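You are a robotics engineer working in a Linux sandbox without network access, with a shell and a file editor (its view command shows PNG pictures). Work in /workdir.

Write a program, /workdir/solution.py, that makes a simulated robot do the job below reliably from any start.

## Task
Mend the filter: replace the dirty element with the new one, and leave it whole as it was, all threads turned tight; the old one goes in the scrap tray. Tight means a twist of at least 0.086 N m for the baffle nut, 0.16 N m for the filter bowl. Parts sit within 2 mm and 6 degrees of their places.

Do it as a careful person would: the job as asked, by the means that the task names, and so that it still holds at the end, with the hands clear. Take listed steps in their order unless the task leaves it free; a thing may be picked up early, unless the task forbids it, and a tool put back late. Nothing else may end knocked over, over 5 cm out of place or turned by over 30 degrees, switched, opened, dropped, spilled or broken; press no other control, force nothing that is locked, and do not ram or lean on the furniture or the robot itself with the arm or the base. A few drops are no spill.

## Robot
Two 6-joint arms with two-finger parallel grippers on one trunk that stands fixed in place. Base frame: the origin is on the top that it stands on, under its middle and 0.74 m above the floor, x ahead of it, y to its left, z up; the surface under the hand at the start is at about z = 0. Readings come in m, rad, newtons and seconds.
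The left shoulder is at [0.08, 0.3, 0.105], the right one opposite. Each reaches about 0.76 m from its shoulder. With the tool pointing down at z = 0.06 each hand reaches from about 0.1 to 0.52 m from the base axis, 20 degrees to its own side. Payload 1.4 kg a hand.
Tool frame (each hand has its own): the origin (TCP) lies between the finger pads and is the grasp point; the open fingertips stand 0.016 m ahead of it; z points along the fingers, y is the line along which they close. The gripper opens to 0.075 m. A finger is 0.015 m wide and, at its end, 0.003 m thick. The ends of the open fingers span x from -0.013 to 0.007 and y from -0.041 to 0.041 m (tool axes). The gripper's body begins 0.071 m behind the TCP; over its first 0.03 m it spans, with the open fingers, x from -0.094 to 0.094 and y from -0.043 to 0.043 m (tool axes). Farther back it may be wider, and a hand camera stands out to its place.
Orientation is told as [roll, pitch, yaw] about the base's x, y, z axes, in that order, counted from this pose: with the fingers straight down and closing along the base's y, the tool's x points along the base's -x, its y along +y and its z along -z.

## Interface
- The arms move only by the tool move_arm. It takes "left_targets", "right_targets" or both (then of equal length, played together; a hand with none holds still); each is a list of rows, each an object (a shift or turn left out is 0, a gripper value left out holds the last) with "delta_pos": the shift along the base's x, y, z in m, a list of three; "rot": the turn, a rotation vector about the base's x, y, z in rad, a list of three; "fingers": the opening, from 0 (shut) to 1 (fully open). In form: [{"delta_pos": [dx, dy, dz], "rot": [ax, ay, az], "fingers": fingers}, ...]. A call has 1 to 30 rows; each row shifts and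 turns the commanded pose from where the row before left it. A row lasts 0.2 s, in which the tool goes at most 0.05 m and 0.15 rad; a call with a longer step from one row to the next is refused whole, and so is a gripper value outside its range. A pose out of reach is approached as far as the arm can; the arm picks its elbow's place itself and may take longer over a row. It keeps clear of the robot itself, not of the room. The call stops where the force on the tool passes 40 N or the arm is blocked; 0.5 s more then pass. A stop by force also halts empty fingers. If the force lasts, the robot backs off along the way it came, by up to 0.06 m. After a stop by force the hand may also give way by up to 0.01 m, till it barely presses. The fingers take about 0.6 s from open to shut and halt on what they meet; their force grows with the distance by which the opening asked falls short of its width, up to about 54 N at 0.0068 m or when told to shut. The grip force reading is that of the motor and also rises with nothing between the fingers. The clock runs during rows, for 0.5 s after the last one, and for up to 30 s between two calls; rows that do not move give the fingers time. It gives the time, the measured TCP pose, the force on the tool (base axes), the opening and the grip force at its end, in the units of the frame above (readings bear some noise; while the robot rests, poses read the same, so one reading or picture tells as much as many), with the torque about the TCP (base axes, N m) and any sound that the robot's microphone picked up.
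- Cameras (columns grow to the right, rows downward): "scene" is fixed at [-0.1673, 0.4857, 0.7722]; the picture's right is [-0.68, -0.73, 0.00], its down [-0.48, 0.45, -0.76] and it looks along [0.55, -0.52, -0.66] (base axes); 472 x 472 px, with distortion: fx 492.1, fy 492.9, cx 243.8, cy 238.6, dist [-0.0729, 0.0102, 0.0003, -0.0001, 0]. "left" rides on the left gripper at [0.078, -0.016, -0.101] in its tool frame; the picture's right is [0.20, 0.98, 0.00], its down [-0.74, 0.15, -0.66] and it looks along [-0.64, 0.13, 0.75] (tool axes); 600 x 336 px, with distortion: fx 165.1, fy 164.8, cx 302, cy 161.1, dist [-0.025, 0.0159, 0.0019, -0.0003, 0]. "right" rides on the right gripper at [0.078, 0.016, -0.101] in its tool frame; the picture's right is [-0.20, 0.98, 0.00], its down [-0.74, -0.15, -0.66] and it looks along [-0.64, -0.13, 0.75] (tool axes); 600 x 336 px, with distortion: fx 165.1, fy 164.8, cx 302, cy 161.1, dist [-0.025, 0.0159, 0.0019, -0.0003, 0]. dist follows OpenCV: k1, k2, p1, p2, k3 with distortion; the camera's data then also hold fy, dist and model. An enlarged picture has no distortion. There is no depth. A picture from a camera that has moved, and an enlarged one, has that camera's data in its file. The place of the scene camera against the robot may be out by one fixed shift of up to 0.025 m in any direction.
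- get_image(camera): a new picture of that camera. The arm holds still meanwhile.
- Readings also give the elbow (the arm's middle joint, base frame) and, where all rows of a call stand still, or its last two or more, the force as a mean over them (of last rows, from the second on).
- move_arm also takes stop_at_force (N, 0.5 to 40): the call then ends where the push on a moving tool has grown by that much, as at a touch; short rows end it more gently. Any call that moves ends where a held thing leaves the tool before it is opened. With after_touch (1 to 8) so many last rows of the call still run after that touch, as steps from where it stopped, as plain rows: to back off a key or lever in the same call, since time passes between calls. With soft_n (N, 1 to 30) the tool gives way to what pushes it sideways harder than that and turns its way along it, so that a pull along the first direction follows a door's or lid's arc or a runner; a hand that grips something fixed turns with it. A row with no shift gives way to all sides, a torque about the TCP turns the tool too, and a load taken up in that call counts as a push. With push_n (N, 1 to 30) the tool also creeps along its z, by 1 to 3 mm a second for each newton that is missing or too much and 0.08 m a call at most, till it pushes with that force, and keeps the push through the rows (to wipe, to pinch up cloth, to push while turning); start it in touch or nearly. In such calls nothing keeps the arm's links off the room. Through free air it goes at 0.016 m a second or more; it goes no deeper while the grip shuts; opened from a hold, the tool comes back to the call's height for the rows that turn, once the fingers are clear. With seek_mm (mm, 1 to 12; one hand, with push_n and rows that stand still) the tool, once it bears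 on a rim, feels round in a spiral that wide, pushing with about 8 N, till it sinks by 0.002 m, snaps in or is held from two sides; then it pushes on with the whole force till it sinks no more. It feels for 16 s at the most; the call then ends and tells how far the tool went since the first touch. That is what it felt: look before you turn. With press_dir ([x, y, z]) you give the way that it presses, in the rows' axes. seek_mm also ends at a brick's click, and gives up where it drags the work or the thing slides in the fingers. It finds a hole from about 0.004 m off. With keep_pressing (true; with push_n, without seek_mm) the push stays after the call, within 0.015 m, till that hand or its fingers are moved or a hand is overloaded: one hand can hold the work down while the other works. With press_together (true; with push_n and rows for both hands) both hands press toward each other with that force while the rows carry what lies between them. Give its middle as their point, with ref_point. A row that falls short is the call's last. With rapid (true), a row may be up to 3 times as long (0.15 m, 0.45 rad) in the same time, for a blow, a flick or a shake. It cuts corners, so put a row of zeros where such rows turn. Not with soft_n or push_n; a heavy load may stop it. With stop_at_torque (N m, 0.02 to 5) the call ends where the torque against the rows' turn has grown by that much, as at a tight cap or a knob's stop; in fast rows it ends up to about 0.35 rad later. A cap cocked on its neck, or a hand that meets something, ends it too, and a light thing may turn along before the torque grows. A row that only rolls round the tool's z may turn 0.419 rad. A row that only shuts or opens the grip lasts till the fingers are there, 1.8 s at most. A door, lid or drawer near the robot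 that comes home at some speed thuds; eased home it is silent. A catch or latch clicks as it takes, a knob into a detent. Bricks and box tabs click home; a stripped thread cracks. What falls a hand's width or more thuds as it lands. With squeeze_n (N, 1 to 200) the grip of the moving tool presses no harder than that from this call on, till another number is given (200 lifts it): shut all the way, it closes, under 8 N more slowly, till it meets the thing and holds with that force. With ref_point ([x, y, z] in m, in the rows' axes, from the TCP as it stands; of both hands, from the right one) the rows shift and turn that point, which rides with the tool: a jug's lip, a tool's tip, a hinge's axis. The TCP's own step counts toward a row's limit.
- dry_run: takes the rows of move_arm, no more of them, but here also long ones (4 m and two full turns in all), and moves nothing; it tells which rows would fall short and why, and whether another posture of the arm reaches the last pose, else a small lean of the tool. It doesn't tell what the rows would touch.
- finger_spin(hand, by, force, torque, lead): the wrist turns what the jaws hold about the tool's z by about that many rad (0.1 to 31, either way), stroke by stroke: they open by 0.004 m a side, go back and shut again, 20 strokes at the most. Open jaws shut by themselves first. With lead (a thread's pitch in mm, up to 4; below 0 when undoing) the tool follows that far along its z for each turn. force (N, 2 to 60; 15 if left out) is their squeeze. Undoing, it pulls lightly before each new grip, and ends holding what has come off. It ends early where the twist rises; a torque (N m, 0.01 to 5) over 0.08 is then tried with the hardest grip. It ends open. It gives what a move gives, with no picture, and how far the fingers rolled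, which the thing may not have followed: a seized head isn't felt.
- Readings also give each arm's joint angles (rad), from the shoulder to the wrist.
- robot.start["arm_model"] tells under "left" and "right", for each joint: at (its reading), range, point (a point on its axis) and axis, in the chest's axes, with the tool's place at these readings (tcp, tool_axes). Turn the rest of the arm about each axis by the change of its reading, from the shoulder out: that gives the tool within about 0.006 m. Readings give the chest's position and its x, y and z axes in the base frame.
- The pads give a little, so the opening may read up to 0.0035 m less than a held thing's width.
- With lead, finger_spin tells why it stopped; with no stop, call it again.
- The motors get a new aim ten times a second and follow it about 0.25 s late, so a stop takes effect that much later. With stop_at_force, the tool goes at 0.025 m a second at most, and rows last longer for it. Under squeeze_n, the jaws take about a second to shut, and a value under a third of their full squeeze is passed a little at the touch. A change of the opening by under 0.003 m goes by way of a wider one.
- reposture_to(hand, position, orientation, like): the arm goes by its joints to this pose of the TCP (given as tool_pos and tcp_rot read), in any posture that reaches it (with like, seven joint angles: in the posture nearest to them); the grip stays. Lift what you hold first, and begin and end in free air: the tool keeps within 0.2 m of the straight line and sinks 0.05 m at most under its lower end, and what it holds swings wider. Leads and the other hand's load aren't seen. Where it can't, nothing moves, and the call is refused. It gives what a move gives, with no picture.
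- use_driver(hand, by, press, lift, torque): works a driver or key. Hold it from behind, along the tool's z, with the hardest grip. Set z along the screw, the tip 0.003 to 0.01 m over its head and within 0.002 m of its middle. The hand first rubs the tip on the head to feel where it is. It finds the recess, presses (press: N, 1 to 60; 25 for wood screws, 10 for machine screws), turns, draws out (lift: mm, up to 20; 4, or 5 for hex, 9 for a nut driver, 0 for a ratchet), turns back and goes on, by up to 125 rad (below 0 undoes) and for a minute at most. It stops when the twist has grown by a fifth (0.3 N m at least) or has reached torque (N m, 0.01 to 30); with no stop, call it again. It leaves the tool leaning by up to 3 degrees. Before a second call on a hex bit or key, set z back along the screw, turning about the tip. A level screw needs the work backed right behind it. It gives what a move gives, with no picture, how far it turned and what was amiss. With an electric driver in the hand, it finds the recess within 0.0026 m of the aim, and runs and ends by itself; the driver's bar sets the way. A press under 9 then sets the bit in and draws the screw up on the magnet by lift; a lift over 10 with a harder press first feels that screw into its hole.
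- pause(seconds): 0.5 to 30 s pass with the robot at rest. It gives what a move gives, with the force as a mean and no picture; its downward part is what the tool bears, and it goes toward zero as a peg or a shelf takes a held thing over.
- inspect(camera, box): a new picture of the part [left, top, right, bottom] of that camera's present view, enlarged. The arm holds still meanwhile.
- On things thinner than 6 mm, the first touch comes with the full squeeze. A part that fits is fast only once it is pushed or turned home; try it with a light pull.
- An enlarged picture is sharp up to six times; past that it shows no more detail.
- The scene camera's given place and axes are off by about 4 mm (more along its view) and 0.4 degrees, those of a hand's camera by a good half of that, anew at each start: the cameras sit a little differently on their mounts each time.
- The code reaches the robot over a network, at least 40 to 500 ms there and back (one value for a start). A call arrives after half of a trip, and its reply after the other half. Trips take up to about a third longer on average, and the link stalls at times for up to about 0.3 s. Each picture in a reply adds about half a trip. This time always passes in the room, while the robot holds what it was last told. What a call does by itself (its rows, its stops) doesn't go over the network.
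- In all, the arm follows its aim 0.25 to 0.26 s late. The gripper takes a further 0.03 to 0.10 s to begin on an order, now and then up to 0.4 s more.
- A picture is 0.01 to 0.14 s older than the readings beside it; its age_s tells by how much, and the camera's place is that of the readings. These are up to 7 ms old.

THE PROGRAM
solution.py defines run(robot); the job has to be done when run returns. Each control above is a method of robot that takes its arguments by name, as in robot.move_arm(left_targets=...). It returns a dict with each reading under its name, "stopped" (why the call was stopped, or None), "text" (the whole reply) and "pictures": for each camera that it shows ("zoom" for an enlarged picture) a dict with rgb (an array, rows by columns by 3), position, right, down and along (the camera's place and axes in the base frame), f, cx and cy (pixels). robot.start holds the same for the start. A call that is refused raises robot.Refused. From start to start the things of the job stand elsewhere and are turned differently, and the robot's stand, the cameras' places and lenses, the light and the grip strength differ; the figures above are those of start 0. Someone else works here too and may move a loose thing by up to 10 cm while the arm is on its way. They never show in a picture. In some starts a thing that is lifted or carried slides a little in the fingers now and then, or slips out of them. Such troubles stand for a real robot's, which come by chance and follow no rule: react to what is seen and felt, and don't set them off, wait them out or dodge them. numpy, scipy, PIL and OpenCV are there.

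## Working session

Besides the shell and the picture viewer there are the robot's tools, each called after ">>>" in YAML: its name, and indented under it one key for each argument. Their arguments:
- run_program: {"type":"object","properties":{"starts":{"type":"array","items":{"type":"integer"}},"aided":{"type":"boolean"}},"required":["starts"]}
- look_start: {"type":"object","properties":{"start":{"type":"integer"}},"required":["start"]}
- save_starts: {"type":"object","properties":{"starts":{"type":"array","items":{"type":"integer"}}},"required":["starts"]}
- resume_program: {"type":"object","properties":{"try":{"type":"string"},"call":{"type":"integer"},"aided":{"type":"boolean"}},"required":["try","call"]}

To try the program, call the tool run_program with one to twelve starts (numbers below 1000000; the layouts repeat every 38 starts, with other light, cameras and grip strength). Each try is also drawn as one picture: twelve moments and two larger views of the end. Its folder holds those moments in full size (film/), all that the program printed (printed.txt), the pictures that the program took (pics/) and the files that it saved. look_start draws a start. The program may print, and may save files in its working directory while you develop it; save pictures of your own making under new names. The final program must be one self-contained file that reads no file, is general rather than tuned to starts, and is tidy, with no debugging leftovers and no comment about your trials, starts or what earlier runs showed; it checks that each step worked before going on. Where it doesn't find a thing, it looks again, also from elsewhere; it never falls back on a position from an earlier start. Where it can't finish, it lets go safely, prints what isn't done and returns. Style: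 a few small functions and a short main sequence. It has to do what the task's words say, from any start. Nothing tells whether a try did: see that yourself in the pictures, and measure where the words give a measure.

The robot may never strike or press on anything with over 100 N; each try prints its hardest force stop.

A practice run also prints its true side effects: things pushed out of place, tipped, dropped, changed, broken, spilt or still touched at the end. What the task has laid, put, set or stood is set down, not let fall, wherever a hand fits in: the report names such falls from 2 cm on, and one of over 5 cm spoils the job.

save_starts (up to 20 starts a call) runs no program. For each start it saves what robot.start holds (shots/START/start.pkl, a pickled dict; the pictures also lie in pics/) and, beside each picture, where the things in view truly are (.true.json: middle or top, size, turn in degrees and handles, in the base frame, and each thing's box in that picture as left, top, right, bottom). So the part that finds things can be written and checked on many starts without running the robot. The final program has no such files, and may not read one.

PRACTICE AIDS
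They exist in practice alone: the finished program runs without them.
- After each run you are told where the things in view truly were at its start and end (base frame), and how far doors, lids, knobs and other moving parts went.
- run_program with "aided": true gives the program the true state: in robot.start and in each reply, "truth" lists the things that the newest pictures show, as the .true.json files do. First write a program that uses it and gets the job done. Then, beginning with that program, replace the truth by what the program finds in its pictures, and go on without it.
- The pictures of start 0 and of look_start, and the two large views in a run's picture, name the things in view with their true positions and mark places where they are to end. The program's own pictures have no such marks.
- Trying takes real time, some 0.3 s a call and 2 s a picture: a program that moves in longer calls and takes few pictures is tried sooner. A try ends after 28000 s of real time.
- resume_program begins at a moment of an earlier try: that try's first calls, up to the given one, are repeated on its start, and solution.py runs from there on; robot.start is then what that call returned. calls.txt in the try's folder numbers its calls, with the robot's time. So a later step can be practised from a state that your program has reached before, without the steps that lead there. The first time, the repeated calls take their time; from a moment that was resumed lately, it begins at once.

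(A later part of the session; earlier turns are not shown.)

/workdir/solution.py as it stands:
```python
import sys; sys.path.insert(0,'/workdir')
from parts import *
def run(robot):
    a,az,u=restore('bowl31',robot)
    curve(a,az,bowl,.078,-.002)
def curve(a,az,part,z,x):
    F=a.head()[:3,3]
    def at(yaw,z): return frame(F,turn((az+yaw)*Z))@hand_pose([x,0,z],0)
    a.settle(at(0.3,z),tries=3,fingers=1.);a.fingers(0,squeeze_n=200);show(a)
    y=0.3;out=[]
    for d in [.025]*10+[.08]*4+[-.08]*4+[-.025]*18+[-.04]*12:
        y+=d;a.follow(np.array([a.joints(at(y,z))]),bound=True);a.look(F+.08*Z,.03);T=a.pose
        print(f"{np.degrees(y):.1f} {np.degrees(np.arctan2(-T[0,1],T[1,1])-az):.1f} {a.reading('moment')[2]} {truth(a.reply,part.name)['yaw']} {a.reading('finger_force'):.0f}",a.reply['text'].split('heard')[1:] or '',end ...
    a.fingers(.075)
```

```bash
cd /workdir && ls && cat core.py
```

```text
__pycache__
ck
core.py
dbg.py
dev.py
dims.py
dims2.py
edge.py
fit0.pkl
fit10.pkl
fit15.pkl
fit2.pkl
kin.py
lay.py
parts.py
pics
runs
scenefit.pkl
sheet.py
shots
solution.py
start0
t1.py
t2.py
t3.py
t4.py
vis.py
import cv2
import numpy as np
from scipy.spatial.transform import Rotation

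X, Y, Z = np.eye(3)
DOWN = np.diag([-1.0, 1.0, -1.0])


def unit(v):
    return v / (np.linalg.norm(v, axis=-1, keepdims=True) + 1e-12)


def turn(v):
    return Rotation.from_rotvec(v).as_matrix()


def frame(p=(0, 0, 0), R=np.eye(3)):
    p, R = np.asarray(p, float), np.asarray(R)
    T = np.zeros(np.broadcast_shapes(p.shape[:-1], R.shape[:-2]) + (4, 4))
    T[..., :3, :3], T[..., :3, 3], T[..., 3, 3] = R, p, 1
    return T


def inv(T):
    return np.linalg.inv(T)


def nudge(x):
    return frame(x[..., :3], turn(x[..., 3:]))


def step(A, B):
    """Shift and turn from pose A to pose B, in the axes that both are given in."""
    R = B[..., :3, :3] @ np.swapaxes(A[..., :3, :3], -1, -2)
    return np.concatenate([B[..., :3, 3] - A[..., :3, 3], Rotation.from_matrix(R).as_rotvec()], -1)


def offset(A, B):
    return step(np.eye(4), inv(A) @ B)


def carry(T, P):
    return P @ T[:3, :3].T + T[:3, 3]


def shifted(T, d):
    return frame(d) @ T


def hand_pose(p, yaw, tilt=0.0):
    return frame(p, turn(yaw * Z) @ turn(-tilt * Y) @ DOWN)


ANY, BRIGHT, DARK, RED, BLUE, BRASS = range(6)
MIX = np.float32([[0, 0, 0], [.33, .33, .33], [-.33, -.33, -.33], [.5, -.3, -.2], [-.6, 0, .6], [.4, .2, -.6]])


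class View:
    def __init__(self, picture):
        self.rgb = picture["rgb"]
        axes = np.array([picture["right"], picture["down"], picture["along"]]).T
        self.T = frame(picture["position"], Rotation.from_matrix(axes).as_matrix())
        self.f = np.array([picture["f"], picture.get("fy", picture["f"])])
        self.c = np.array([picture["cx"], picture["cy"]])
        self.k = picture.get("dist", (0, 0))
        self.size = np.array(self.rgb.shape[1::-1])
        self.log = np.log(cv2.GaussianBlur(self.rgb.astype(np.float32), (0, 0), 0.8) + 25)

    def bend(self, x):
        r = np.minimum((x * x).sum(-1, keepdims=True), 6)
        return 1 + self.k[0] * r + self.k[1] * r * r

    def pixel(self, P, T=np.eye(4)):
        d = carry(inv(self.T) @ T, P)
        x = d[..., :2] / np.maximum(d[..., 2:], 1e-3)
        return self.c + self.f * x * self.bend(x)

    def ray(self, uv):
        x = seen = (np.asarray(uv, float) - self.c) / self.f
        for _ in range(6):
            x = seen / self.bend(x)
        return unit(np.concatenate([x, np.ones_like(x[..., :1])], -1) @ self.T[:3, :3].T)

    def on_plane(self, uv, z):
        d = self.ray(uv)
        return self.T[:3, 3] + d * (z - self.T[2, 3]) / np.minimum(d[..., 2:], -1e-3)

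    def holds(self, uv, margin=2):
        return ((uv >= margin) & (uv <= self.size - 1 - margin)).all(-1)

    def eye(self, T):
        return carry(inv(T), self.T[:3, 3])


def line(a, b, out, kind, gap=0.002):
    a, b = np.array(a, float), np.array(b, float)
    n = max(2, int(np.linalg.norm(b - a) / gap))
    s = (np.arange(n)[:, None] + 0.5) / n
    return np.hstack([a + s * (b - a), np.tile(np.r_[unit(b - a), out, kind], (n, 1))])


def circle(r, z, kind, sign=1):
    a = np.linspace(0, 2 * np.pi, int(np.clip(r / 0.0004, 16, 56)), endpoint=False)[:, None]
    d = np.cos(a) * X + np.sin(a) * Y
    return np.hstack([r * d + z * Z, np.cross(Z, d), sign * d, np.full_like(a, kind)])


def facing(edges, eye):
    return ((eye - edges[:, :3]) * edges[:, 6:9]).sum(1) > 0


def rim(r, z, end, eye, kind):
    """The half of a cylinder's upper (end 1) or lower (end -1) rim that lies on its outline."""
    edges = circle(r, z, kind)
    if (eye[2] - z) * end > 0:
        return edges[~facing(edges, eye)]
    edges = edges[facing(edges, eye)]
    edges[:, 6:9] = end * Z
    return edges


def flanks(r, low, high, eye, kind):
    e = unit(eye * [1, 1, 0])
    k = min(r / np.hypot(*eye[:2]), 1)
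    sides = [k * e + s * np.sqrt(1 - k * k) * np.cross(Z, e) for s in (1, -1)]
    return np.vstack([line(r * d + low * Z, r * d + high * Z, d, kind, 0.0015) for d in sides])


def cylinder(r, low, high, eye, kind):
    return np.vstack([flanks(r, low, high, eye, kind), rim(r, low, -1, eye, kind), rim(r, high, 1, eye, kind)])


def placed(edges, T):
    R = T[:3, :3].T
    return np.hstack([carry(T, edges[:, :3]), edges[:, 3:6] @ R, edges[:, 6:9] @ R, edges[:, 9:]])


def behind_cylinder(P, eye, r, low, high, T=np.eye(4)):
    P, eye = carry(inv(T), P), carry(inv(T), eye)
    d = eye - P
    a, b = (d[:, :2] ** 2).sum(1), (P * d)[:, :2].sum(1)
    root = np.sqrt(np.maximum(b * b - a * ((P[:, :2] ** 2).sum(1) - r * r), 0))
    ends = (np.array([[low], [high]]) - P[:, 2]) / d[:, 2]
    return np.maximum(np.maximum((-b - root) / a, ends.min(0)), 0.004) < np.minimum((root - b) / a, ends.max(0))


def behind_box(P, eye, low, high):
    a, b = (np.array(low) - P) / (eye - P), (np.array(high) - P) / (eye - P)
    return np.maximum(np.minimum(a, b).max(1), 0.004) < np.maximum(a, b).min(1)


def head_edges(eye):
    edges = []
    plugs = [frame(0.0245 * Z, turn(s * np.pi / 2 * X)) for s in (1, -1)]
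    for s in (1, -1):
        for out, along, a, b in ((s * X, Y, 0.035, 0.0475), (s * Y, X, 0.0495, 0.033)):
            if not a < eye @ out < a + 0.02:
                kind = BRIGHT if eye @ out > a else ANY
                edges.append(line(a * out - b * along + 0.004 * Z, a * out + b * along + 0.004 * Z, out, kind, 0.003))
    for T in plugs:
        edges.append(placed(cylinder(0.008, 0.0355, 0.0395, carry(inv(T), eye), BLUE), T))
    if eye[0] < -0.05:
        corners = [[-0.028, y, z] for y, z in ((-.022, .014), (.022, .014), (.022, .036), (-.022, .036))]
        edges += [line(corners[i], corners[i - 3], out, BRIGHT) for i, out in enumerate((-Z, Y, Z, -Y))]
    edges = np.vstack(edges)
    hidden = behind_box(edges[:, :3], eye, [-0.0275, -0.0275, 0], [0.0275, 0.0275, 0.044])
    for T in plugs:
        hidden |= behind_cylinder(edges[:, :3], eye, 0.0095, 0.028, 0.035, T)
        hidden |= behind_cylinder(edges[:, :3], eye, 0.0077, 0.028, 0.039, T)
    return edges[~hidden]


def guard_edges(eye):
    inner = circle(0.023, 0.06, RED, -1)
    return np.vstack([cylinder(0.026, 0, 0.06, eye, RED), inner[~facing(inner, eye)]])


def drain_edges(eye):
    return np.vstack([rim(0.003, 0.084, 1, eye, BRASS), flanks(0.005, 0.073, 0.078, eye, BRASS)])


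def whole_edges(eye):
    head = head_edges(eye)
    top = frame(0.044 * Z)
    head = head[~behind_cylinder(head[:, :3], eye, 0.027, 0.044, 0.115)]
    return np.vstack([head, placed(guard_edges(eye - 0.044 * Z), top), placed(drain_edges(eye - 0.044 * Z), top)])


def finger_edges(gap):
    edges = []
    for s in (1, -1):
        a, b, c, d = [[0.0052, s * (gap / 2 + y), z] for y, z in ((0.0003, .0152), (.0029, .0152), (.0087, -.0135), (.018, -.034))]
        edges += [line(a, b, Z, DARK, 0.0003), line(b, c, s * Y, DARK, 0.001), line(c, d, s * Y, DARK, 0.001)]
    return np.vstack(edges)


def drawn(view, edges, T):
    uv = view.pixel(edges[:, :3], T)
    along = unit(view.pixel(edges[:, :3] + 1e-4 * edges[:, 3:6], T) - uv)
    out = along[:, ::-1] * [1, -1]
    out *= np.sign(((view.pixel(edges[:, :3] + 1e-4 * edges[:, 6:9], T) - uv) * out).sum(1))[:, None]
    return uv, along, out


def contrast(drop, kind):
    signed = np.einsum("n...c,nc->n...", drop, MIX[kind])
    signed[kind == ANY] = 0.8 * np.sqrt((drop[kind == ANY] ** 2).mean(-1))
    return np.maximum(signed, 0)


def nearest_edges(view, uv, along, out, kind, spread):
    s = np.arange(-1, 1.001, 1 / (2 * round(max(3 * spread, 3) + 2))) * round(max(3 * spread, 3) + 2)
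    colour = 0
    for side in (-1.5, 0, 1.5):
        at = np.float32(uv[:, None] + out[:, None] * s[:, None] + side * along[:, None])
        colour = colour + cv2.remap(view.log, at, None, cv2.INTER_LINEAR, borderMode=cv2.BORDER_REPLICATE) / 3
    g = contrast(colour[:, :-4] - colour[:, 4:], kind)
    a, b, c, s = g[:, :-2], g[:, 1:-1], g[:, 2:], s[3:-3]
    merit = ((b >= a) & (b > c)) * b / (b + 0.08) * np.exp(-0.5 * (s / (spread + 0.7)) ** 2)
    best = np.arange(len(uv)), merit.argmax(1)
    a, b, c = a[best], b[best], c[best]
    miss = s[best[1]] + 0.5 * np.clip(0.5 * (a - c) / np.minimum(a - 2 * b + c, -1e-6), -0.5, 0.5)
    return miss, (merit[best] > 0) * view.holds(uv) * b * b / (b * b + 0.05 ** 2)


def best_shift(view, edges, T, span, coarse=3):
    uv, _, out = drawn(view, edges, T)
    small = cv2.resize(view.log, None, fx=1 / coarse, fy=1 / coarse, interpolation=cv2.INTER_AREA)
    m = int(span / coarse)
    du, dv = [np.pad(cv2.Sobel(small, cv2.CV_32F, *d, scale=-0.25), [(2 * m, 2 * m)] * 2 + [(0, 0)]) for d in ((1, 0), (0, 1))]
    cells = np.round((uv + 0.5) / coarse - 0.5).astype(int) + m
    inside = ((cells >= 0) & (cells < np.array(du.shape[1::-1]) - 2 * m)).all(1)
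    votes = np.zeros((2 * m + 1, 2 * m + 1), np.float32)
    for (u, v), n, kind in zip(cells[inside], np.float32(out[inside]), edges[inside, 9:].astype(int)):
        window = np.s_[v:v + 2 * m + 1, u:u + 2 * m + 1]
        g = contrast((du[window] * n[0] + dv[window] * n[1])[None], kind)[0]
        votes += g / (g + 0.1)
    v, u = np.unravel_index(cv2.GaussianBlur(votes, (0, 0), 0.8).argmax(), votes.shape)
    return np.array([u - m, v - m]) * coarse


class Fit:
    """The pose near a guess at which a model's edges lie on those of the picture."""

    def __init__(self, view, model, guess, doubt, span=0, spread=5, hidden=None):
        doubt = np.asarray(doubt, float)
        prior = np.linalg.inv(np.diag(doubt ** 2) if doubt.ndim == 1 else doubt)
        x = np.zeros(6)

        def linearise():
            T = guess @ nudge(x)
            edges = model(view.eye(T))
            if hidden:
                edges = edges[~hidden(carry(T, edges[:, :3]), view)]
            uv = np.array([view.pixel(edges[:, :3], U) for U in guess @ nudge(x + 1e-5 * np.eye(7, 6))])
            return T, edges, np.moveaxis(uv[:6] - uv[6], 0, -1) / 1e-5

        if span:
            T, edges, J = linearise()
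            J = J.mean(0)
            x = np.linalg.solve(J.T @ J + prior, J.T @ best_shift(view, edges, T, span))
        for s in np.r_[np.geomspace(spread, 0.7, 10), 0.7, 0.7]:
            T, edges, J = linearise()
            uv, along, out = drawn(view, edges, T)
            miss, weight = nearest_edges(view, uv, along, out, edges[:, 9].astype(int), s)
            J, dx = np.einsum("nk,nkj->nj", out, J), np.zeros(6)
            for _ in range(4):
                w = weight / (1 + ((miss - J @ dx) / s) ** 2) ** 2 / (2 * s) ** 2
                self.information = J.T @ (J * w[:, None])
                dx = np.linalg.solve(self.information + prior, J.T @ (w * miss) - prior @ x)
            x = x + dx
        self.T, self.x = guess @ nudge(x), x
        self.cov = np.linalg.inv(self.information + prior)
        self.score = (weight * (abs(miss) < 1)).sum() / max(view.holds(uv).sum(), 0.6 * len(uv))
        self.uv, self.miss, self.weight, self.edges = uv, miss, weight, edges


class Arm:
    JOINTS = [0, 1, 3, 4, 5, 6]
    FRICTION = np.array([5, 9.5, 10, 7, 6.5, 7]) / 1000

    def __init__(self, robot, side):
        self.robot, self.side, self.reply = robot, side, robot.start
        model, chest = robot.start["arm_model"][side], np.array(robot.start["chest position"])
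        self.home, self.range, self.points, self.axes = (np.array(model[k])[self.JOINTS] for k in ("at", "range", "point", "axis"))
        self.points, self.axes = self.points + chest, unit(self.axes)
        self.tool = frame(model["tcp"] + chest, Rotation.from_matrix(np.array(model["tool_axes"]).T).as_matrix())
        self.lens = View(robot.start["pictures"][side])
        self.mount = inv(self.tool) @ self.lens.T
        self.true_mount = self.mount.copy()
        self.errors = np.zeros(18)
        self.doubt = np.diag(np.r_[[0.03, 0.04, 0.04, 0.04, 0.04, 0.06], [0.04] * 3, [0.003] * 3, [0.008] * 3, 0.03, 0.03, 0.2] ** 2)
        self.q, self.aim, self.drag = self.home, self.home, np.zeros(6)

    def chain(self, q):
        T, points, axes = np.eye(4), [], []
        for i in range(6):
            points.append(np.broadcast_to(T[..., :3, :3] @ self.points[i] + T[..., :3, 3], q.shape[:-1] + (3,)))
            axes.append(np.broadcast_to(T[..., :3, :3] @ self.axes[i], q.shape[:-1] + (3,)))
            R = turn((q[..., i] - self.home[i])[..., None] * self.axes[i])
            T = T @ frame(self.points[i] - R @ self.points[i], R)
        return T @ self.tool, np.stack(points, -2), np.stack(axes, -2)

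    def read_pose(self, q):
        return self.chain(q)[0]

    def true_pose(self, q, errors=None):
        e = self.errors if errors is None else errors
        T, points, axes = self.chain(q)
        weight = T @ [-0.044, 0, -0.13, 1]
        lever = np.cross(axes, weight[..., None, :3] - points)[..., 1:4, 2]
        sag = e[..., 6:9] * lever
        sag = np.concatenate([0 * sag[..., :1], sag, 0 * sag[..., :2]], -1)
        return self.read_pose(q + e[..., :6] + sag) @ nudge(e[..., 9:15])

    def joints(self, T, q=None, pose=None):
        q = np.broadcast_to(self.q if q is None else q, T.shape[:-2] + (6,))
        for _ in range(25):
            now, points, axes = self.chain(q)
            miss = step((pose or self.true_pose)(q), T)
            if abs(miss).max() < 2e-5:
                break
            J = np.concatenate([np.cross(axes, now[..., None, :3, 3] - points), axes], -1)
            dq = np.linalg.solve(J @ np.swapaxes(J, -1, -2) + 1e-4 * np.eye(6), J @ miss[..., None])[..., 0]
            q = q + dq / np.maximum(1, abs(dq).max(-1, keepdims=True) / 0.5)
        return np.where(abs(miss).max(-1, keepdims=True) < 1e-3, q, np.nan)

    def slack(self, q):
        return np.nan_to_num(np.minimum(q - self.range[:, 0], self.range[:, 1] - q).min(-1), nan=-9)

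    def take(self, reply):
        self.reply = reply
        R = Rotation.from_euler("xyz", self.reading("tcp_rot")).as_matrix() @ DOWN
        self.q = self.joints(frame(self.reading("tool_pos"), R), np.array(self.reading("joint angles"))[self.JOINTS], self.read_pose)
        return reply

    def reading(self, name):
        return self.reply[f"{self.side}_{name}"]

    @property
    def pose(self):
        return self.true_pose(self.q)

    def send(self, rows, **options):
        return self.take(self.robot.move_arm(**{self.side + "_targets": rows}, **options))

    def follow(self, path, fingers=None, bound=False, **options):
        """Run through joint positions, one a row, leading each joint by its friction.

        A move that ends bound, in touch with something, leaves its push standing for the next one to take back.
        """
        last, limit = self.aim - self.FRICTION * self.drag, np.array([0.048, 0.147]) * (3 if options.get("rapid") else 1)
        while len(path):
            aims = [self.aim]
            while len(path) and len(aims) < 28:
                self.drag = np.clip(self.drag + (path[0] - last) / 0.003, -1, 1)
                aim = path[0] + self.FRICTION * self.drag
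                d = step(*self.read_pose(np.array([aims[-1], aim])))
                n = int(max(np.linalg.norm(d.reshape(2, 3), axis=1) / limit)) + 1
                aims += list(np.linspace(aims[-1], aim, n + 1)[1:])
                last, path = path[0], path[1:]
            poses = self.read_pose(np.array(aims))
            rows = [{"delta_pos": d[:3].tolist(), "rot": d[3:].tolist()} for d in step(poses[:-1], poses[1:])]
            if fingers is not None:
                rows[0]["fingers"] = fingers
            if self.send(rows, **options)["stopped"]:
                self.aim, self.drag = self.q, np.zeros(6)
                return False
            self.aim = aims[-1] if bound else self.q + self.FRICTION * self.drag
        return True

    def straight(self, T, pace=0.02, **options):
        now = self.pose
        d = step(now, T)
        n = int(max(np.linalg.norm(d[:3]) / pace, np.linalg.norm(d[3:]) / 0.1)) + 1
        s = np.arange(1, n + 1)[:, None] / n
        path = self.joints(frame(now[:3, 3] + s * d[:3], turn(s * d[3:]) @ now[:3, :3]))
        if self.slack(path).min() < -0.01:
            raise Exception("unreachable %s" % path)
        return self.follow(path, **options)

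    def swing(self, q, **options):
        s = np.linspace(0, 1, 21)[:, None]
        poses = self.read_pose(self.q + s * (q - self.q))
        d = step(poses[:-1], poses[1:])
        n = int(20 * max(np.linalg.norm(d[:, :3], axis=1).max() / 0.033, np.linalg.norm(d[:, 3:], axis=1).max() / 0.115)) + 1
        return self.follow(self.q + np.arange(1, n + 1)[:, None] / n * (q - self.q), **options)

    def settle(self, T, within=0.001, tries=4, **options):
        for _ in range(tries):
            if not self.straight(T, **options):
                return False
            d = step(self.pose, T)
            if np.linalg.norm(d[:3]) < within and np.linalg.norm(d[3:]) < 0.015:
                break
        return True

    def fingers(self, gap, rows=1, **options):
        return self.send([{"fingers": float(np.clip(gap / 0.075, 0, 1))}] * rows, **options)

    def look(self, at=None, radius=None):
        """A picture from the hand, whole or enlarged about a point, with the camera's corrected place."""
        if at is None:
            picture = self.robot.get_image(camera=self.side)["pictures"][self.side]
        else:
            self.lens.T = self.pose @ self.true_mount
            half = np.clip(radius * self.lens.f[0] / carry(inv(self.lens.T), at)[2], 28, self.lens.size[1] / 2)
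            half = np.array([half * self.lens.size[0] / self.lens.size[1], half])
            middle = np.clip(self.lens.pixel(at), half, self.lens.size - half)
            box = np.round(np.r_[middle - half, middle + half]).astype(int).tolist()
            picture = self.robot.inspect(camera=self.side, box=box)["pictures"]["zoom"]
        view = View(picture)
        view.q = self.q
        view.T = self.pose @ self.true_mount
        return view

    def find_mount(self):
        view = self.look(carry(self.pose, np.zeros(3)), 0.04)
        fit = Fit(view, lambda eye: finger_edges(self.reading("finger_gap")), self.pose, [0.003] * 3 + [1e-4] * 3, span=30)
        if fit.score > 0.5:
            self.true_mount = inv(fit.T) @ view.T
        return view, fit

    def head(self, errors=None):
        e = self.errors if errors is None else errors
        return frame(e[..., 15:] * [1, 1, 0], turn(e[..., 17:] * Z))

    def calibrate(self, view, model, span=0, hidden=None, least=0.5):
        """Fit the filter in a picture and correct the arm's errors and the filter's place by it."""
        def seen(errors):
            return inv(self.true_pose(view.q, errors) @ self.true_mount) @ self.head(errors)

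        def slopes(errors):
            return offset(seen(errors), seen(errors + 1e-5 * np.eye(18))).T / 1e-5

        doubt = self.doubt + np.diag(np.r_[[0.002] * 6, [0] * 3, [0.0003] * 3, [0] * 6] ** 2)
        H = slopes(self.errors)
        fit = Fit(view, model, self.head(), H @ doubt @ H.T + np.diag([0.001] * 3 + [0.005] * 3) ** 2, span, hidden=hidden)
        if fit.score > least:
            measured, errors = inv(view.T) @ fit.T, self.errors
            noise = fit.cov + np.diag([0.0002] * 3 + [0.004] * 3) ** 2
            for _ in range(3):
                H = slopes(errors)
                gain = doubt @ H.T @ np.linalg.inv(H @ doubt @ H.T + noise)
                errors = self.errors + gain @ (offset(seen(errors), measured) + H @ (errors - self.errors))
            self.errors, self.doubt = errors, doubt - gain @ H @ doubt
            view.T = self.true_pose(view.q) @ self.true_mount
        return fit
```

```bash
cd /workdir && cat parts.py && cat dbg.py && cat runs/016_start31/solution.py
```

```text
from dbg import *

def near(edges, eye): return edges[facing(edges, eye)]
def far(edges, eye): return edges[~facing(edges, eye)]

def nut_edges(eye):
    flange = np.vstack([rim(0.0144, 0, -1, eye, DARK), rim(0.0144, 0.002, 1, eye, DARK)])
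    flange = flange[~behind_cylinder(flange[:, :3], eye, 0.0105, 0.004, 0.018)]
    knob = np.vstack([rim(0.01, 0.0174, 1, eye, DARK), flanks(0.01, 0.006, 0.017, eye, DARK)])
    beyond = knob[:, :3] + (knob[:, :3] - eye) * (knob[:, 2:3] - 0.002) / (eye[2] - knob[:, 2:3])
    return np.vstack([flange, knob[np.hypot(*beyond[:, :2].T) > 0.0148]])

def element_edges(eye):
    return np.vstack([cylinder(0.012, 0, 0.028, eye, ANY), near(circle(0.012, 0.028, ANY), eye), circle(0.005, 0.028, ANY)])

def bowl_edges(eye):
    upper = near(circle(0.022, 0.0092, DARK), eye)
    upper[:, 6:9] = Z
    inner = np.vstack([near(circle(0.019, 0, DARK, -1), eye), far(circle(0.019, 0.0092, DARK, -1), eye)])
    inner = inner[abs(inner[:, :3] @ np.cross(Z, unit(eye * [1, 1, 0]))) < 0.016]
    return np.vstack([rim(0.022, 0, -1, eye, DARK), upper, inner, rim(0.022, 0.0092, 1, eye, DARK),
                      flanks(0.022, 0.012, 0.06, eye, ANY), near(circle(0.02, 0.07, BRIGHT), eye), drain_edges(eye)])

class Part:
    def __init__(self, name, edges, radius, height, width, grip, squeeze, seat, clear):
        self.name, self.edges, self.radius, self.height, self.width = name, edges, radius, height, width
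        self.grip, self.squeeze, self.seat, self.clear = grip, squeeze, seat, clear
        self.T = self.held = None

guard = Part('bowl guard', guard_edges, .026, .06, .0512, .044, 20, .044, .128)
bowl = Part('filter bowl', bowl_edges, .022, .084, .0432, .034, 20, .044, .100)
nut = Part('baffle nut', nut_edges, .0145, .018, .0192, .0225, 15, .082, .092)
old = Part('dirty element', element_edges, .012, .028, .0232, .023, 10, .054, .092)
new = Part('new element', element_edges, .012, .028, .0232, .023, 10, .054, .092)

def filter_edges(on):
    def model(eye):
        edges = np.vstack([head_edges(eye), circle(0.0174, 0.054, DARK)])
        if bowl in on: edges = head_edges(eye)
        edges = edges[~behind_cylinder(edges[:, :3], eye, 0.017, 0.044, 0.0535)]
        if not on: edges = edges[~behind_cylinder(edges[:, :3], eye, 0.0045, 0.054, 0.092)]
        for p in on:
            edges = edges[~behind_cylinder(edges[:, :3], eye, p.radius + .0005, p.seat, p.seat + p.height)]
        if on:
            p = on[-1]
            edges = np.vstack([edges, placed(p.edges(eye - p.seat * Z), frame(p.seat * Z))])
        return edges
    return model

def behind_held(a, part):
    return lambda P, view: behind_cylinder(P, view.T[:3, 3], part.radius + 0.001, 0, part.height, a.pose @ part.held)

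def see_held(a, part, view, span=0):
    R = part.held[:3, :3].T
    A = np.kron(np.eye(2), R)
    doubt = A @ np.diag([.003, .0005, .003, .01, .06, .01]) ** 2 @ A.T
    fit = Fit(view, part.edges, a.pose @ part.held, doubt, span)
    if fit.score > .4: part.held = inv(a.pose) @ fit.T
    return fit

def upright(T):
    return frame(T[:3, 3], turn(np.arctan2(T[1, 0], T[0, 0]) * Z))
from core import *
import pickle
np.set_printoptions(linewidth=220,suppress=True)
def truth(r,name):
    t=[t for t in r['truth'] if t['name']==name and 'centre' in t]
    return t[0] if t else None
def tr(r,name):
    t=truth(r,name); return t and (name,t['centre'],t['yaw'],t['tilt'])
def show(a,tag=''):
    T=a.pose;r=a.reply
    print(tag,'t',r['t'],'p',np.round((T[:3,3]-a.head()[:3,3])*1000,1),'z',np.round(np.degrees(T[:2,2]),1),'yaw',round(np.degrees(np.arctan2(-T[0,1],T[1,1])),1),'F',a.reading('wrist_force'),'M',a.reading('moment'),'gap',a.reading('finger_gap'),a.reading('finger_force'),(r['stopped'] or '')[:70],*[l for l in r['text'].split('\n') if not l.startswith(('left','right','chest','t:')) and l!=r['stopped']])
def overlay(view,fits,k=2):
    im=cv2.resize(view.rgb,None,fx=k,fy=k,interpolation=cv2.INTER_CUBIC)
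    for f in fits:
        for u,o,w in zip(f.uv,f.miss,f.weight):
            if abs(u).max()<5000: cv2.circle(im,tuple(np.round((u+.5)*k-.5).astype(int).tolist()),1,(0,255,0) if w>.4 and abs(o)<1 else (255,0,255),-1)
    return im
def save(name,im): cv2.imwrite(name,im[...,::-1])
def state(a): return dict(errors=a.errors,doubt=a.doubt,true_mount=a.true_mount,drag=a.drag)
class Fake:
    def __init__(s,start): s.start=start
class Count:
    def __init__(s,robot,n=0): s._r=robot;s.n=n;s.start=robot.start;s.Refused=robot.Refused
    def __getattr__(s,k):
        f=getattr(s._r,k)
        def g(**kw):
            s.n+=1;return f(**kw)
        return g
def checkpoint(name,a,*more):
    r=a.robot;a.robot=None;pickle.dump((a,r.n,more),open(f'/workdir/ck/{name}.pkl','wb'));a.robot=r;print('CHECKPOINT',name,r.n)
def restore(name,robot):
    a,n,more=pickle.load(open(f'/workdir/ck/{name}.pkl','rb'));a.robot=Count(robot,n);a.aim=getattr(a,'aim',a.q+a.FRICTION*a.drag);return (a,*more)
def begin(robot):
    robot=Count(robot)
    F=np.array(truth(robot.start,'filter bowl')['centre'])*[1,1,0]
    a=Arm(robot,'left' if F[1]>0 else 'right');a.errors[15:17]=F[:2]
    az=np.arctan2(F[1]-a.points[0][1],F[0]-0.06);u=np.array([np.cos(az),np.sin(az),0])
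    a.straight(hand_pose(a.pose[:3,3]*[1,1,0]+[-0.03,0,0.2],a.q[0]*(1 if a.side=='right' else -1),0.35))
    for i,(dz,dr,yaw,tilt) in enumerate([(.2,-.04,0,.3),(.18,-.02,.9,.15),(.18,-.02,-.9,.15),(.17,-.05,0,.55),(.16,-.02,0,.1)]):
        a.swing(a.joints(hand_pose(a.head()[:3,3]+dz*Z+dr*u,az+yaw,tilt)))
        if i==0: v,f=a.find_mount();print('mount',f.score,f.x[:3]*1000)
        f=a.calibrate(a.look(a.head()[:3,3]+.045*Z,.085),whole_edges,span=60);print(i,round(f.score,2),np.round(f.x[:3]*1000,1),np.degrees(f.x[3:]).round(1))
    return a,az,u
def arc(a,axis_pt,T0,angle,rise=0,per=0.135):
    n=int(abs(angle)/per)+1;s=np.arange(1,n+1)[:,None]/n
    Ts=frame(axis_pt+s*rise*Z)@frame((0,0,0),turn(s*angle*Z))@frame(-axis_pt)@T0
    q=a.q;out=[]
    for T in Ts: q=a.joints(T,q);out.append(q)
    out=np.array(out);assert a.slack(out).min()>-0.01,a.slack(out)
    return out
def load(path):
    import json
    d=json.load(open(path+'.json'));d['rgb']=cv2.imread(path+'.png')[...,::-1].copy();return View(d)
import sys; sys.path.insert(0,'/workdir')
from parts import *
N=[0];O=np.zeros(3)
def pic(tag,v,fits):
    N[0]+=1;save(f'o{N[0]:02d}_{tag}.png',overlay(v,fits));print(tag,[(round(float(f.score),2),(f.x[:3]*1000).round(1).tolist(),np.degrees(f.x[3:5]).round(1).tolist()) for f in fits])
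    assert min(f.score for f in fits)>.3
def run(robot):
    a,az,u=restore('nutoff31',robot)
    def grasp(part,T,yaw,tilt=0): return frame(T[:3,3],turn(yaw*Z))@hand_pose([-0.000 if part is nut else -0.002,0,part.grip],0,tilt)
    def where(part,p,yaw):
        R=(a.pose@part.held);R0=R[:3,:3];fix=turn(np.cross(R0[:,2],Z))@R0
        T=frame(p,fix)@inv(part.held);y=np.arctan2(-T[0,1],T[1,1])
        return frame(p,turn((yaw-y)*Z)@fix)@inv(part.held)
    def over(T,z): return frame([T[0,3],T[1,3],z],T[:3,:3])
    def pick(part,yaw,tilt=0,up=.15):
        G=grasp(part,part.T,yaw,tilt)
        a.straight(over(G,up));a.straight(shifted(G,min(part.height+.03-part.grip+.01,up-G[2,3])*Z),fingers=1.)
        v=a.look(carry(part.T,Z*part.height/2),.06);f=Fit(v,part.edges,part.T,[.006,.006,.004,.01,.01,1e-4],span=40);pic('find',v,[f]);part.T=upright(f.T)
        G=grasp(part,part.T,yaw,tilt);a.settle(shifted(G,.01*Z),tries=1);a.settle(G,pace=.005,tries=2)
        a.fingers(0,squeeze_n=part.squeeze);show(a,'gripped');part.held=inv(a.pose)@part.T
        v=a.look(carry(part.T,Z*part.height/2),part.height/2+.025);pic('held',v,[see_held(a,part,v,15)])
    def put(part,p,yaw):
        T=where(part,np.array(p),yaw);a.straight(over(T,a.pose[2,3]));a.straight(shifted(T,.012*Z));a.straight(shifted(T,-.004*Z),pace=.004,bound=True);show(a,'put')
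        part.T=upright(a.pose@part.held);print('foot',part.T[:3,3]);a.fingers(part.width+.016);a.straight(shifted(a.pose,.05*Z))
        v=a.look(carry(part.T,Z*part.height/2),.05);f=Fit(v,part.edges,part.T,[.006,.006,.004,.01,.01,1e-4],span=20);pic('stands',v,[f]);part.T=upright(f.T);print(tr(a.reply,part.name))
    def err(part): return ((a.pose@part.held)[:3,3]-a.head()[:3,3])*1000
    def measure(part,on):
        F=a.head()[:3,3];v=a.look(F+(.05 if part in (nut,new) else .07)*Z,.06 if part in (nut,new) else .085)
        f=a.calibrate(v,filter_edges(on),hidden=behind_held(a,part),least=.4);g=see_held(a,part,v);pic('align',v,[f,g]);print('   err',err(part).round(2),'tilt',np.degrees((a.pose@part.held)[:2,2]).round(1),tr(a.reply,part.name))
    def goto(part,z,off,yaw,tries=3,**k):
        for _ in range(tries):
            if _ and np.hypot(*e[:2])<.6: break
            a.straight(where(part,a.head()[:3,3]+z*Z+off,yaw),**k);e=err(part)-1000*np.array(off);print('   moved',e.round(2),'F',a.reading('wrist_force'),*a.reply['text'].split('\n')[-1:] if 'ound' in a.reply['text'] else '')
    def probe(part,on,yaw,top,depth,offs,good):
        for o in offs:
            off=np.array([0,o/1000,0]);goto(part,top+.003,off,yaw,tries=1);measure(part,on);goto(part,top+.003,off,yaw,tries=2)
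            goto(part,top-depth,off,yaw,tries=1,pace=.003,bound=True);measure(part,on);print('PROBE',part.name,o,err(part).round(2))
            if err(part)[2]<1000*good: return
    def at(yaw,z,x=0): return frame(a.head()[:3,3],turn((az+yaw)*Z))@hand_pose([x,0,z],0)
    def start(part,on,top):
        for i in range(3):
            F=a.head()[:3,3];T=shifted(a.pose,-.004*Z)
            a.follow(arc(a,F,T,-3.8,-.001),bound=True);show(a,'started');z0=a.pose[2,3]
            a.straight(shifted(a.pose,.007*Z),pace=.004,bound=True);show(a,'pull');a.look(F+.08*Z,.05);print(tr(a.reply,part.name))
            if a.pose[2,3]-z0<.004: return z0
            goto(part,top+.003,O,az-1.9,tries=1);a.follow(arc(a,F,a.pose,3.8));probe(part,on,az+1.9,top,.008,[0],0)
        assert 0
    def drive(part,z,low,pitch,n,sq,x):
        F=a.head()[:3,3]
        for i in range(n+1):
            a.straight(at(-1.9,z,x),fingers=min(1,(part.width+.025)/.075));a.follow(arc(a,F,at(-1.9,z,x),3.8,per=.4),rapid=True);a.settle(at(1.9,z,x),tries=1)
            if i==n: return z
            a.fingers(0,squeeze_n=sq)
            a.follow(arc(a,F,at(1.9,z,x),-3.8,-.6*pitch,per=.4),rapid=True,bound=True);show(a,'in');a.look(F+.08*Z,.04);print(tr(a.reply,part.name))
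            z=max(z-.6*pitch,low)
    def tighten(part,z,x,sqs):
        y=1.9;F=a.head()[:3,3]
        for sq in sqs:
            a.fingers(0 if sq else part.width+.02,squeeze_n=sq or 4);a.follow(arc(a,F,at(y,z,x),-.45,per=.09),bound=True);y-=.45;show(a,f'squeeze {sq}');a.look(F+.08*Z,.04);print(tr(a.reply,part.name))
            a.straight(a.pose,fingers=(part.width+.015)/.075)
        a.fingers(.07)
    F=a.head()[:3,3]
    nut.held=frame([0,0,.0235],DOWN);v=a.look(carry(a.pose,.015*Z),.035);pic('nut',v,[see_held(a,nut,v,25)])
    put(nut,[.24,-.31,0],az-1.3)
    old.T=a.head()@frame(old.seat*Z);a.straight(over(a.pose,.135));pick(old,az,up=.135)
    a.straight(shifted(a.pose,.048*Z),pace=.008);show(a,'old up')
    put(old,[.285,-.39,.004],az-.5);a.straight(over(a.pose,.12))
    new.T=frame([.247,-.231,0]);pick(new,az+.5,tilt=.3,up=.135);a.straight(over(a.pose,.125))
    goto(new,.1,O,az,tries=1);probe(new,[],az,.092,.009,[0,0,0],.087)
    goto(new,.051,O,az,tries=1,pace=.005,bound=True);show(a,'seated');a.fingers(.04);a.straight(over(a.pose,.135))
    pick(nut,az-1.3,up=.135);a.straight(over(a.pose,.125));goto(nut,.1,O,az-1.3,tries=1)
    a.follow(arc(a,a.head()[:3,3],a.pose,3.2))
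    probe(nut,[new],az+1.9,.093,.009,[3,2,1,0],0)
    start(nut,[new],.093)
    z=drive(nut,.1115,.1045,.00125,10,5,0)
    tighten(nut,z,0,(0,4,6,8,12,16,20))
    a.straight(over(a.pose,.155))
    bowl.T=frame([.253,-.120,0]);pick(bowl,az+.5,up=.155);a.straight(over(a.pose,.15))
    goto(bowl,.108,O,az+.5,tries=1);a.follow(arc(a,a.head()[:3,3],a.pose,1.4));measure(bowl,[new,nut]);goto(bowl,.106,O,az+1.9,tries=1)
    probe(bowl,[new,nut],az+1.9,.055,.011,[3,2,1,0],.051)
    start(bowl,[new,nut],.055)
    z=drive(bowl,.08,.077,.0025,4,3,-.002)
    tighten(bowl,z,-.002,(0,3,4,6,8,11,15))
    a.straight(over(a.pose,.16));a.straight(hand_pose([.3,-.2,.19],az+.3,.3))
    guard.T=frame([.351,-.142,0]);pick(guard,az+.3,.3,up=.19);a.straight(over(a.pose,.185))
    goto(guard,.136,O,az+.3,tries=1);measure(guard,[bowl]);goto(guard,.125,O,az+.3,tries=2);measure(guard,[bowl])
    for z in (.1,.07,.055,.048,.044,.04,.036,.030):
        goto(guard,z,O,az+.3,tries=1,pace=.005,bound=True);show(a,'guard')
    measure(guard,[bowl]);a.fingers(.075);a.straight(over(a.pose,.18));a.look(F+.06*Z,.07);print(tr(a.reply,guard.name))
```

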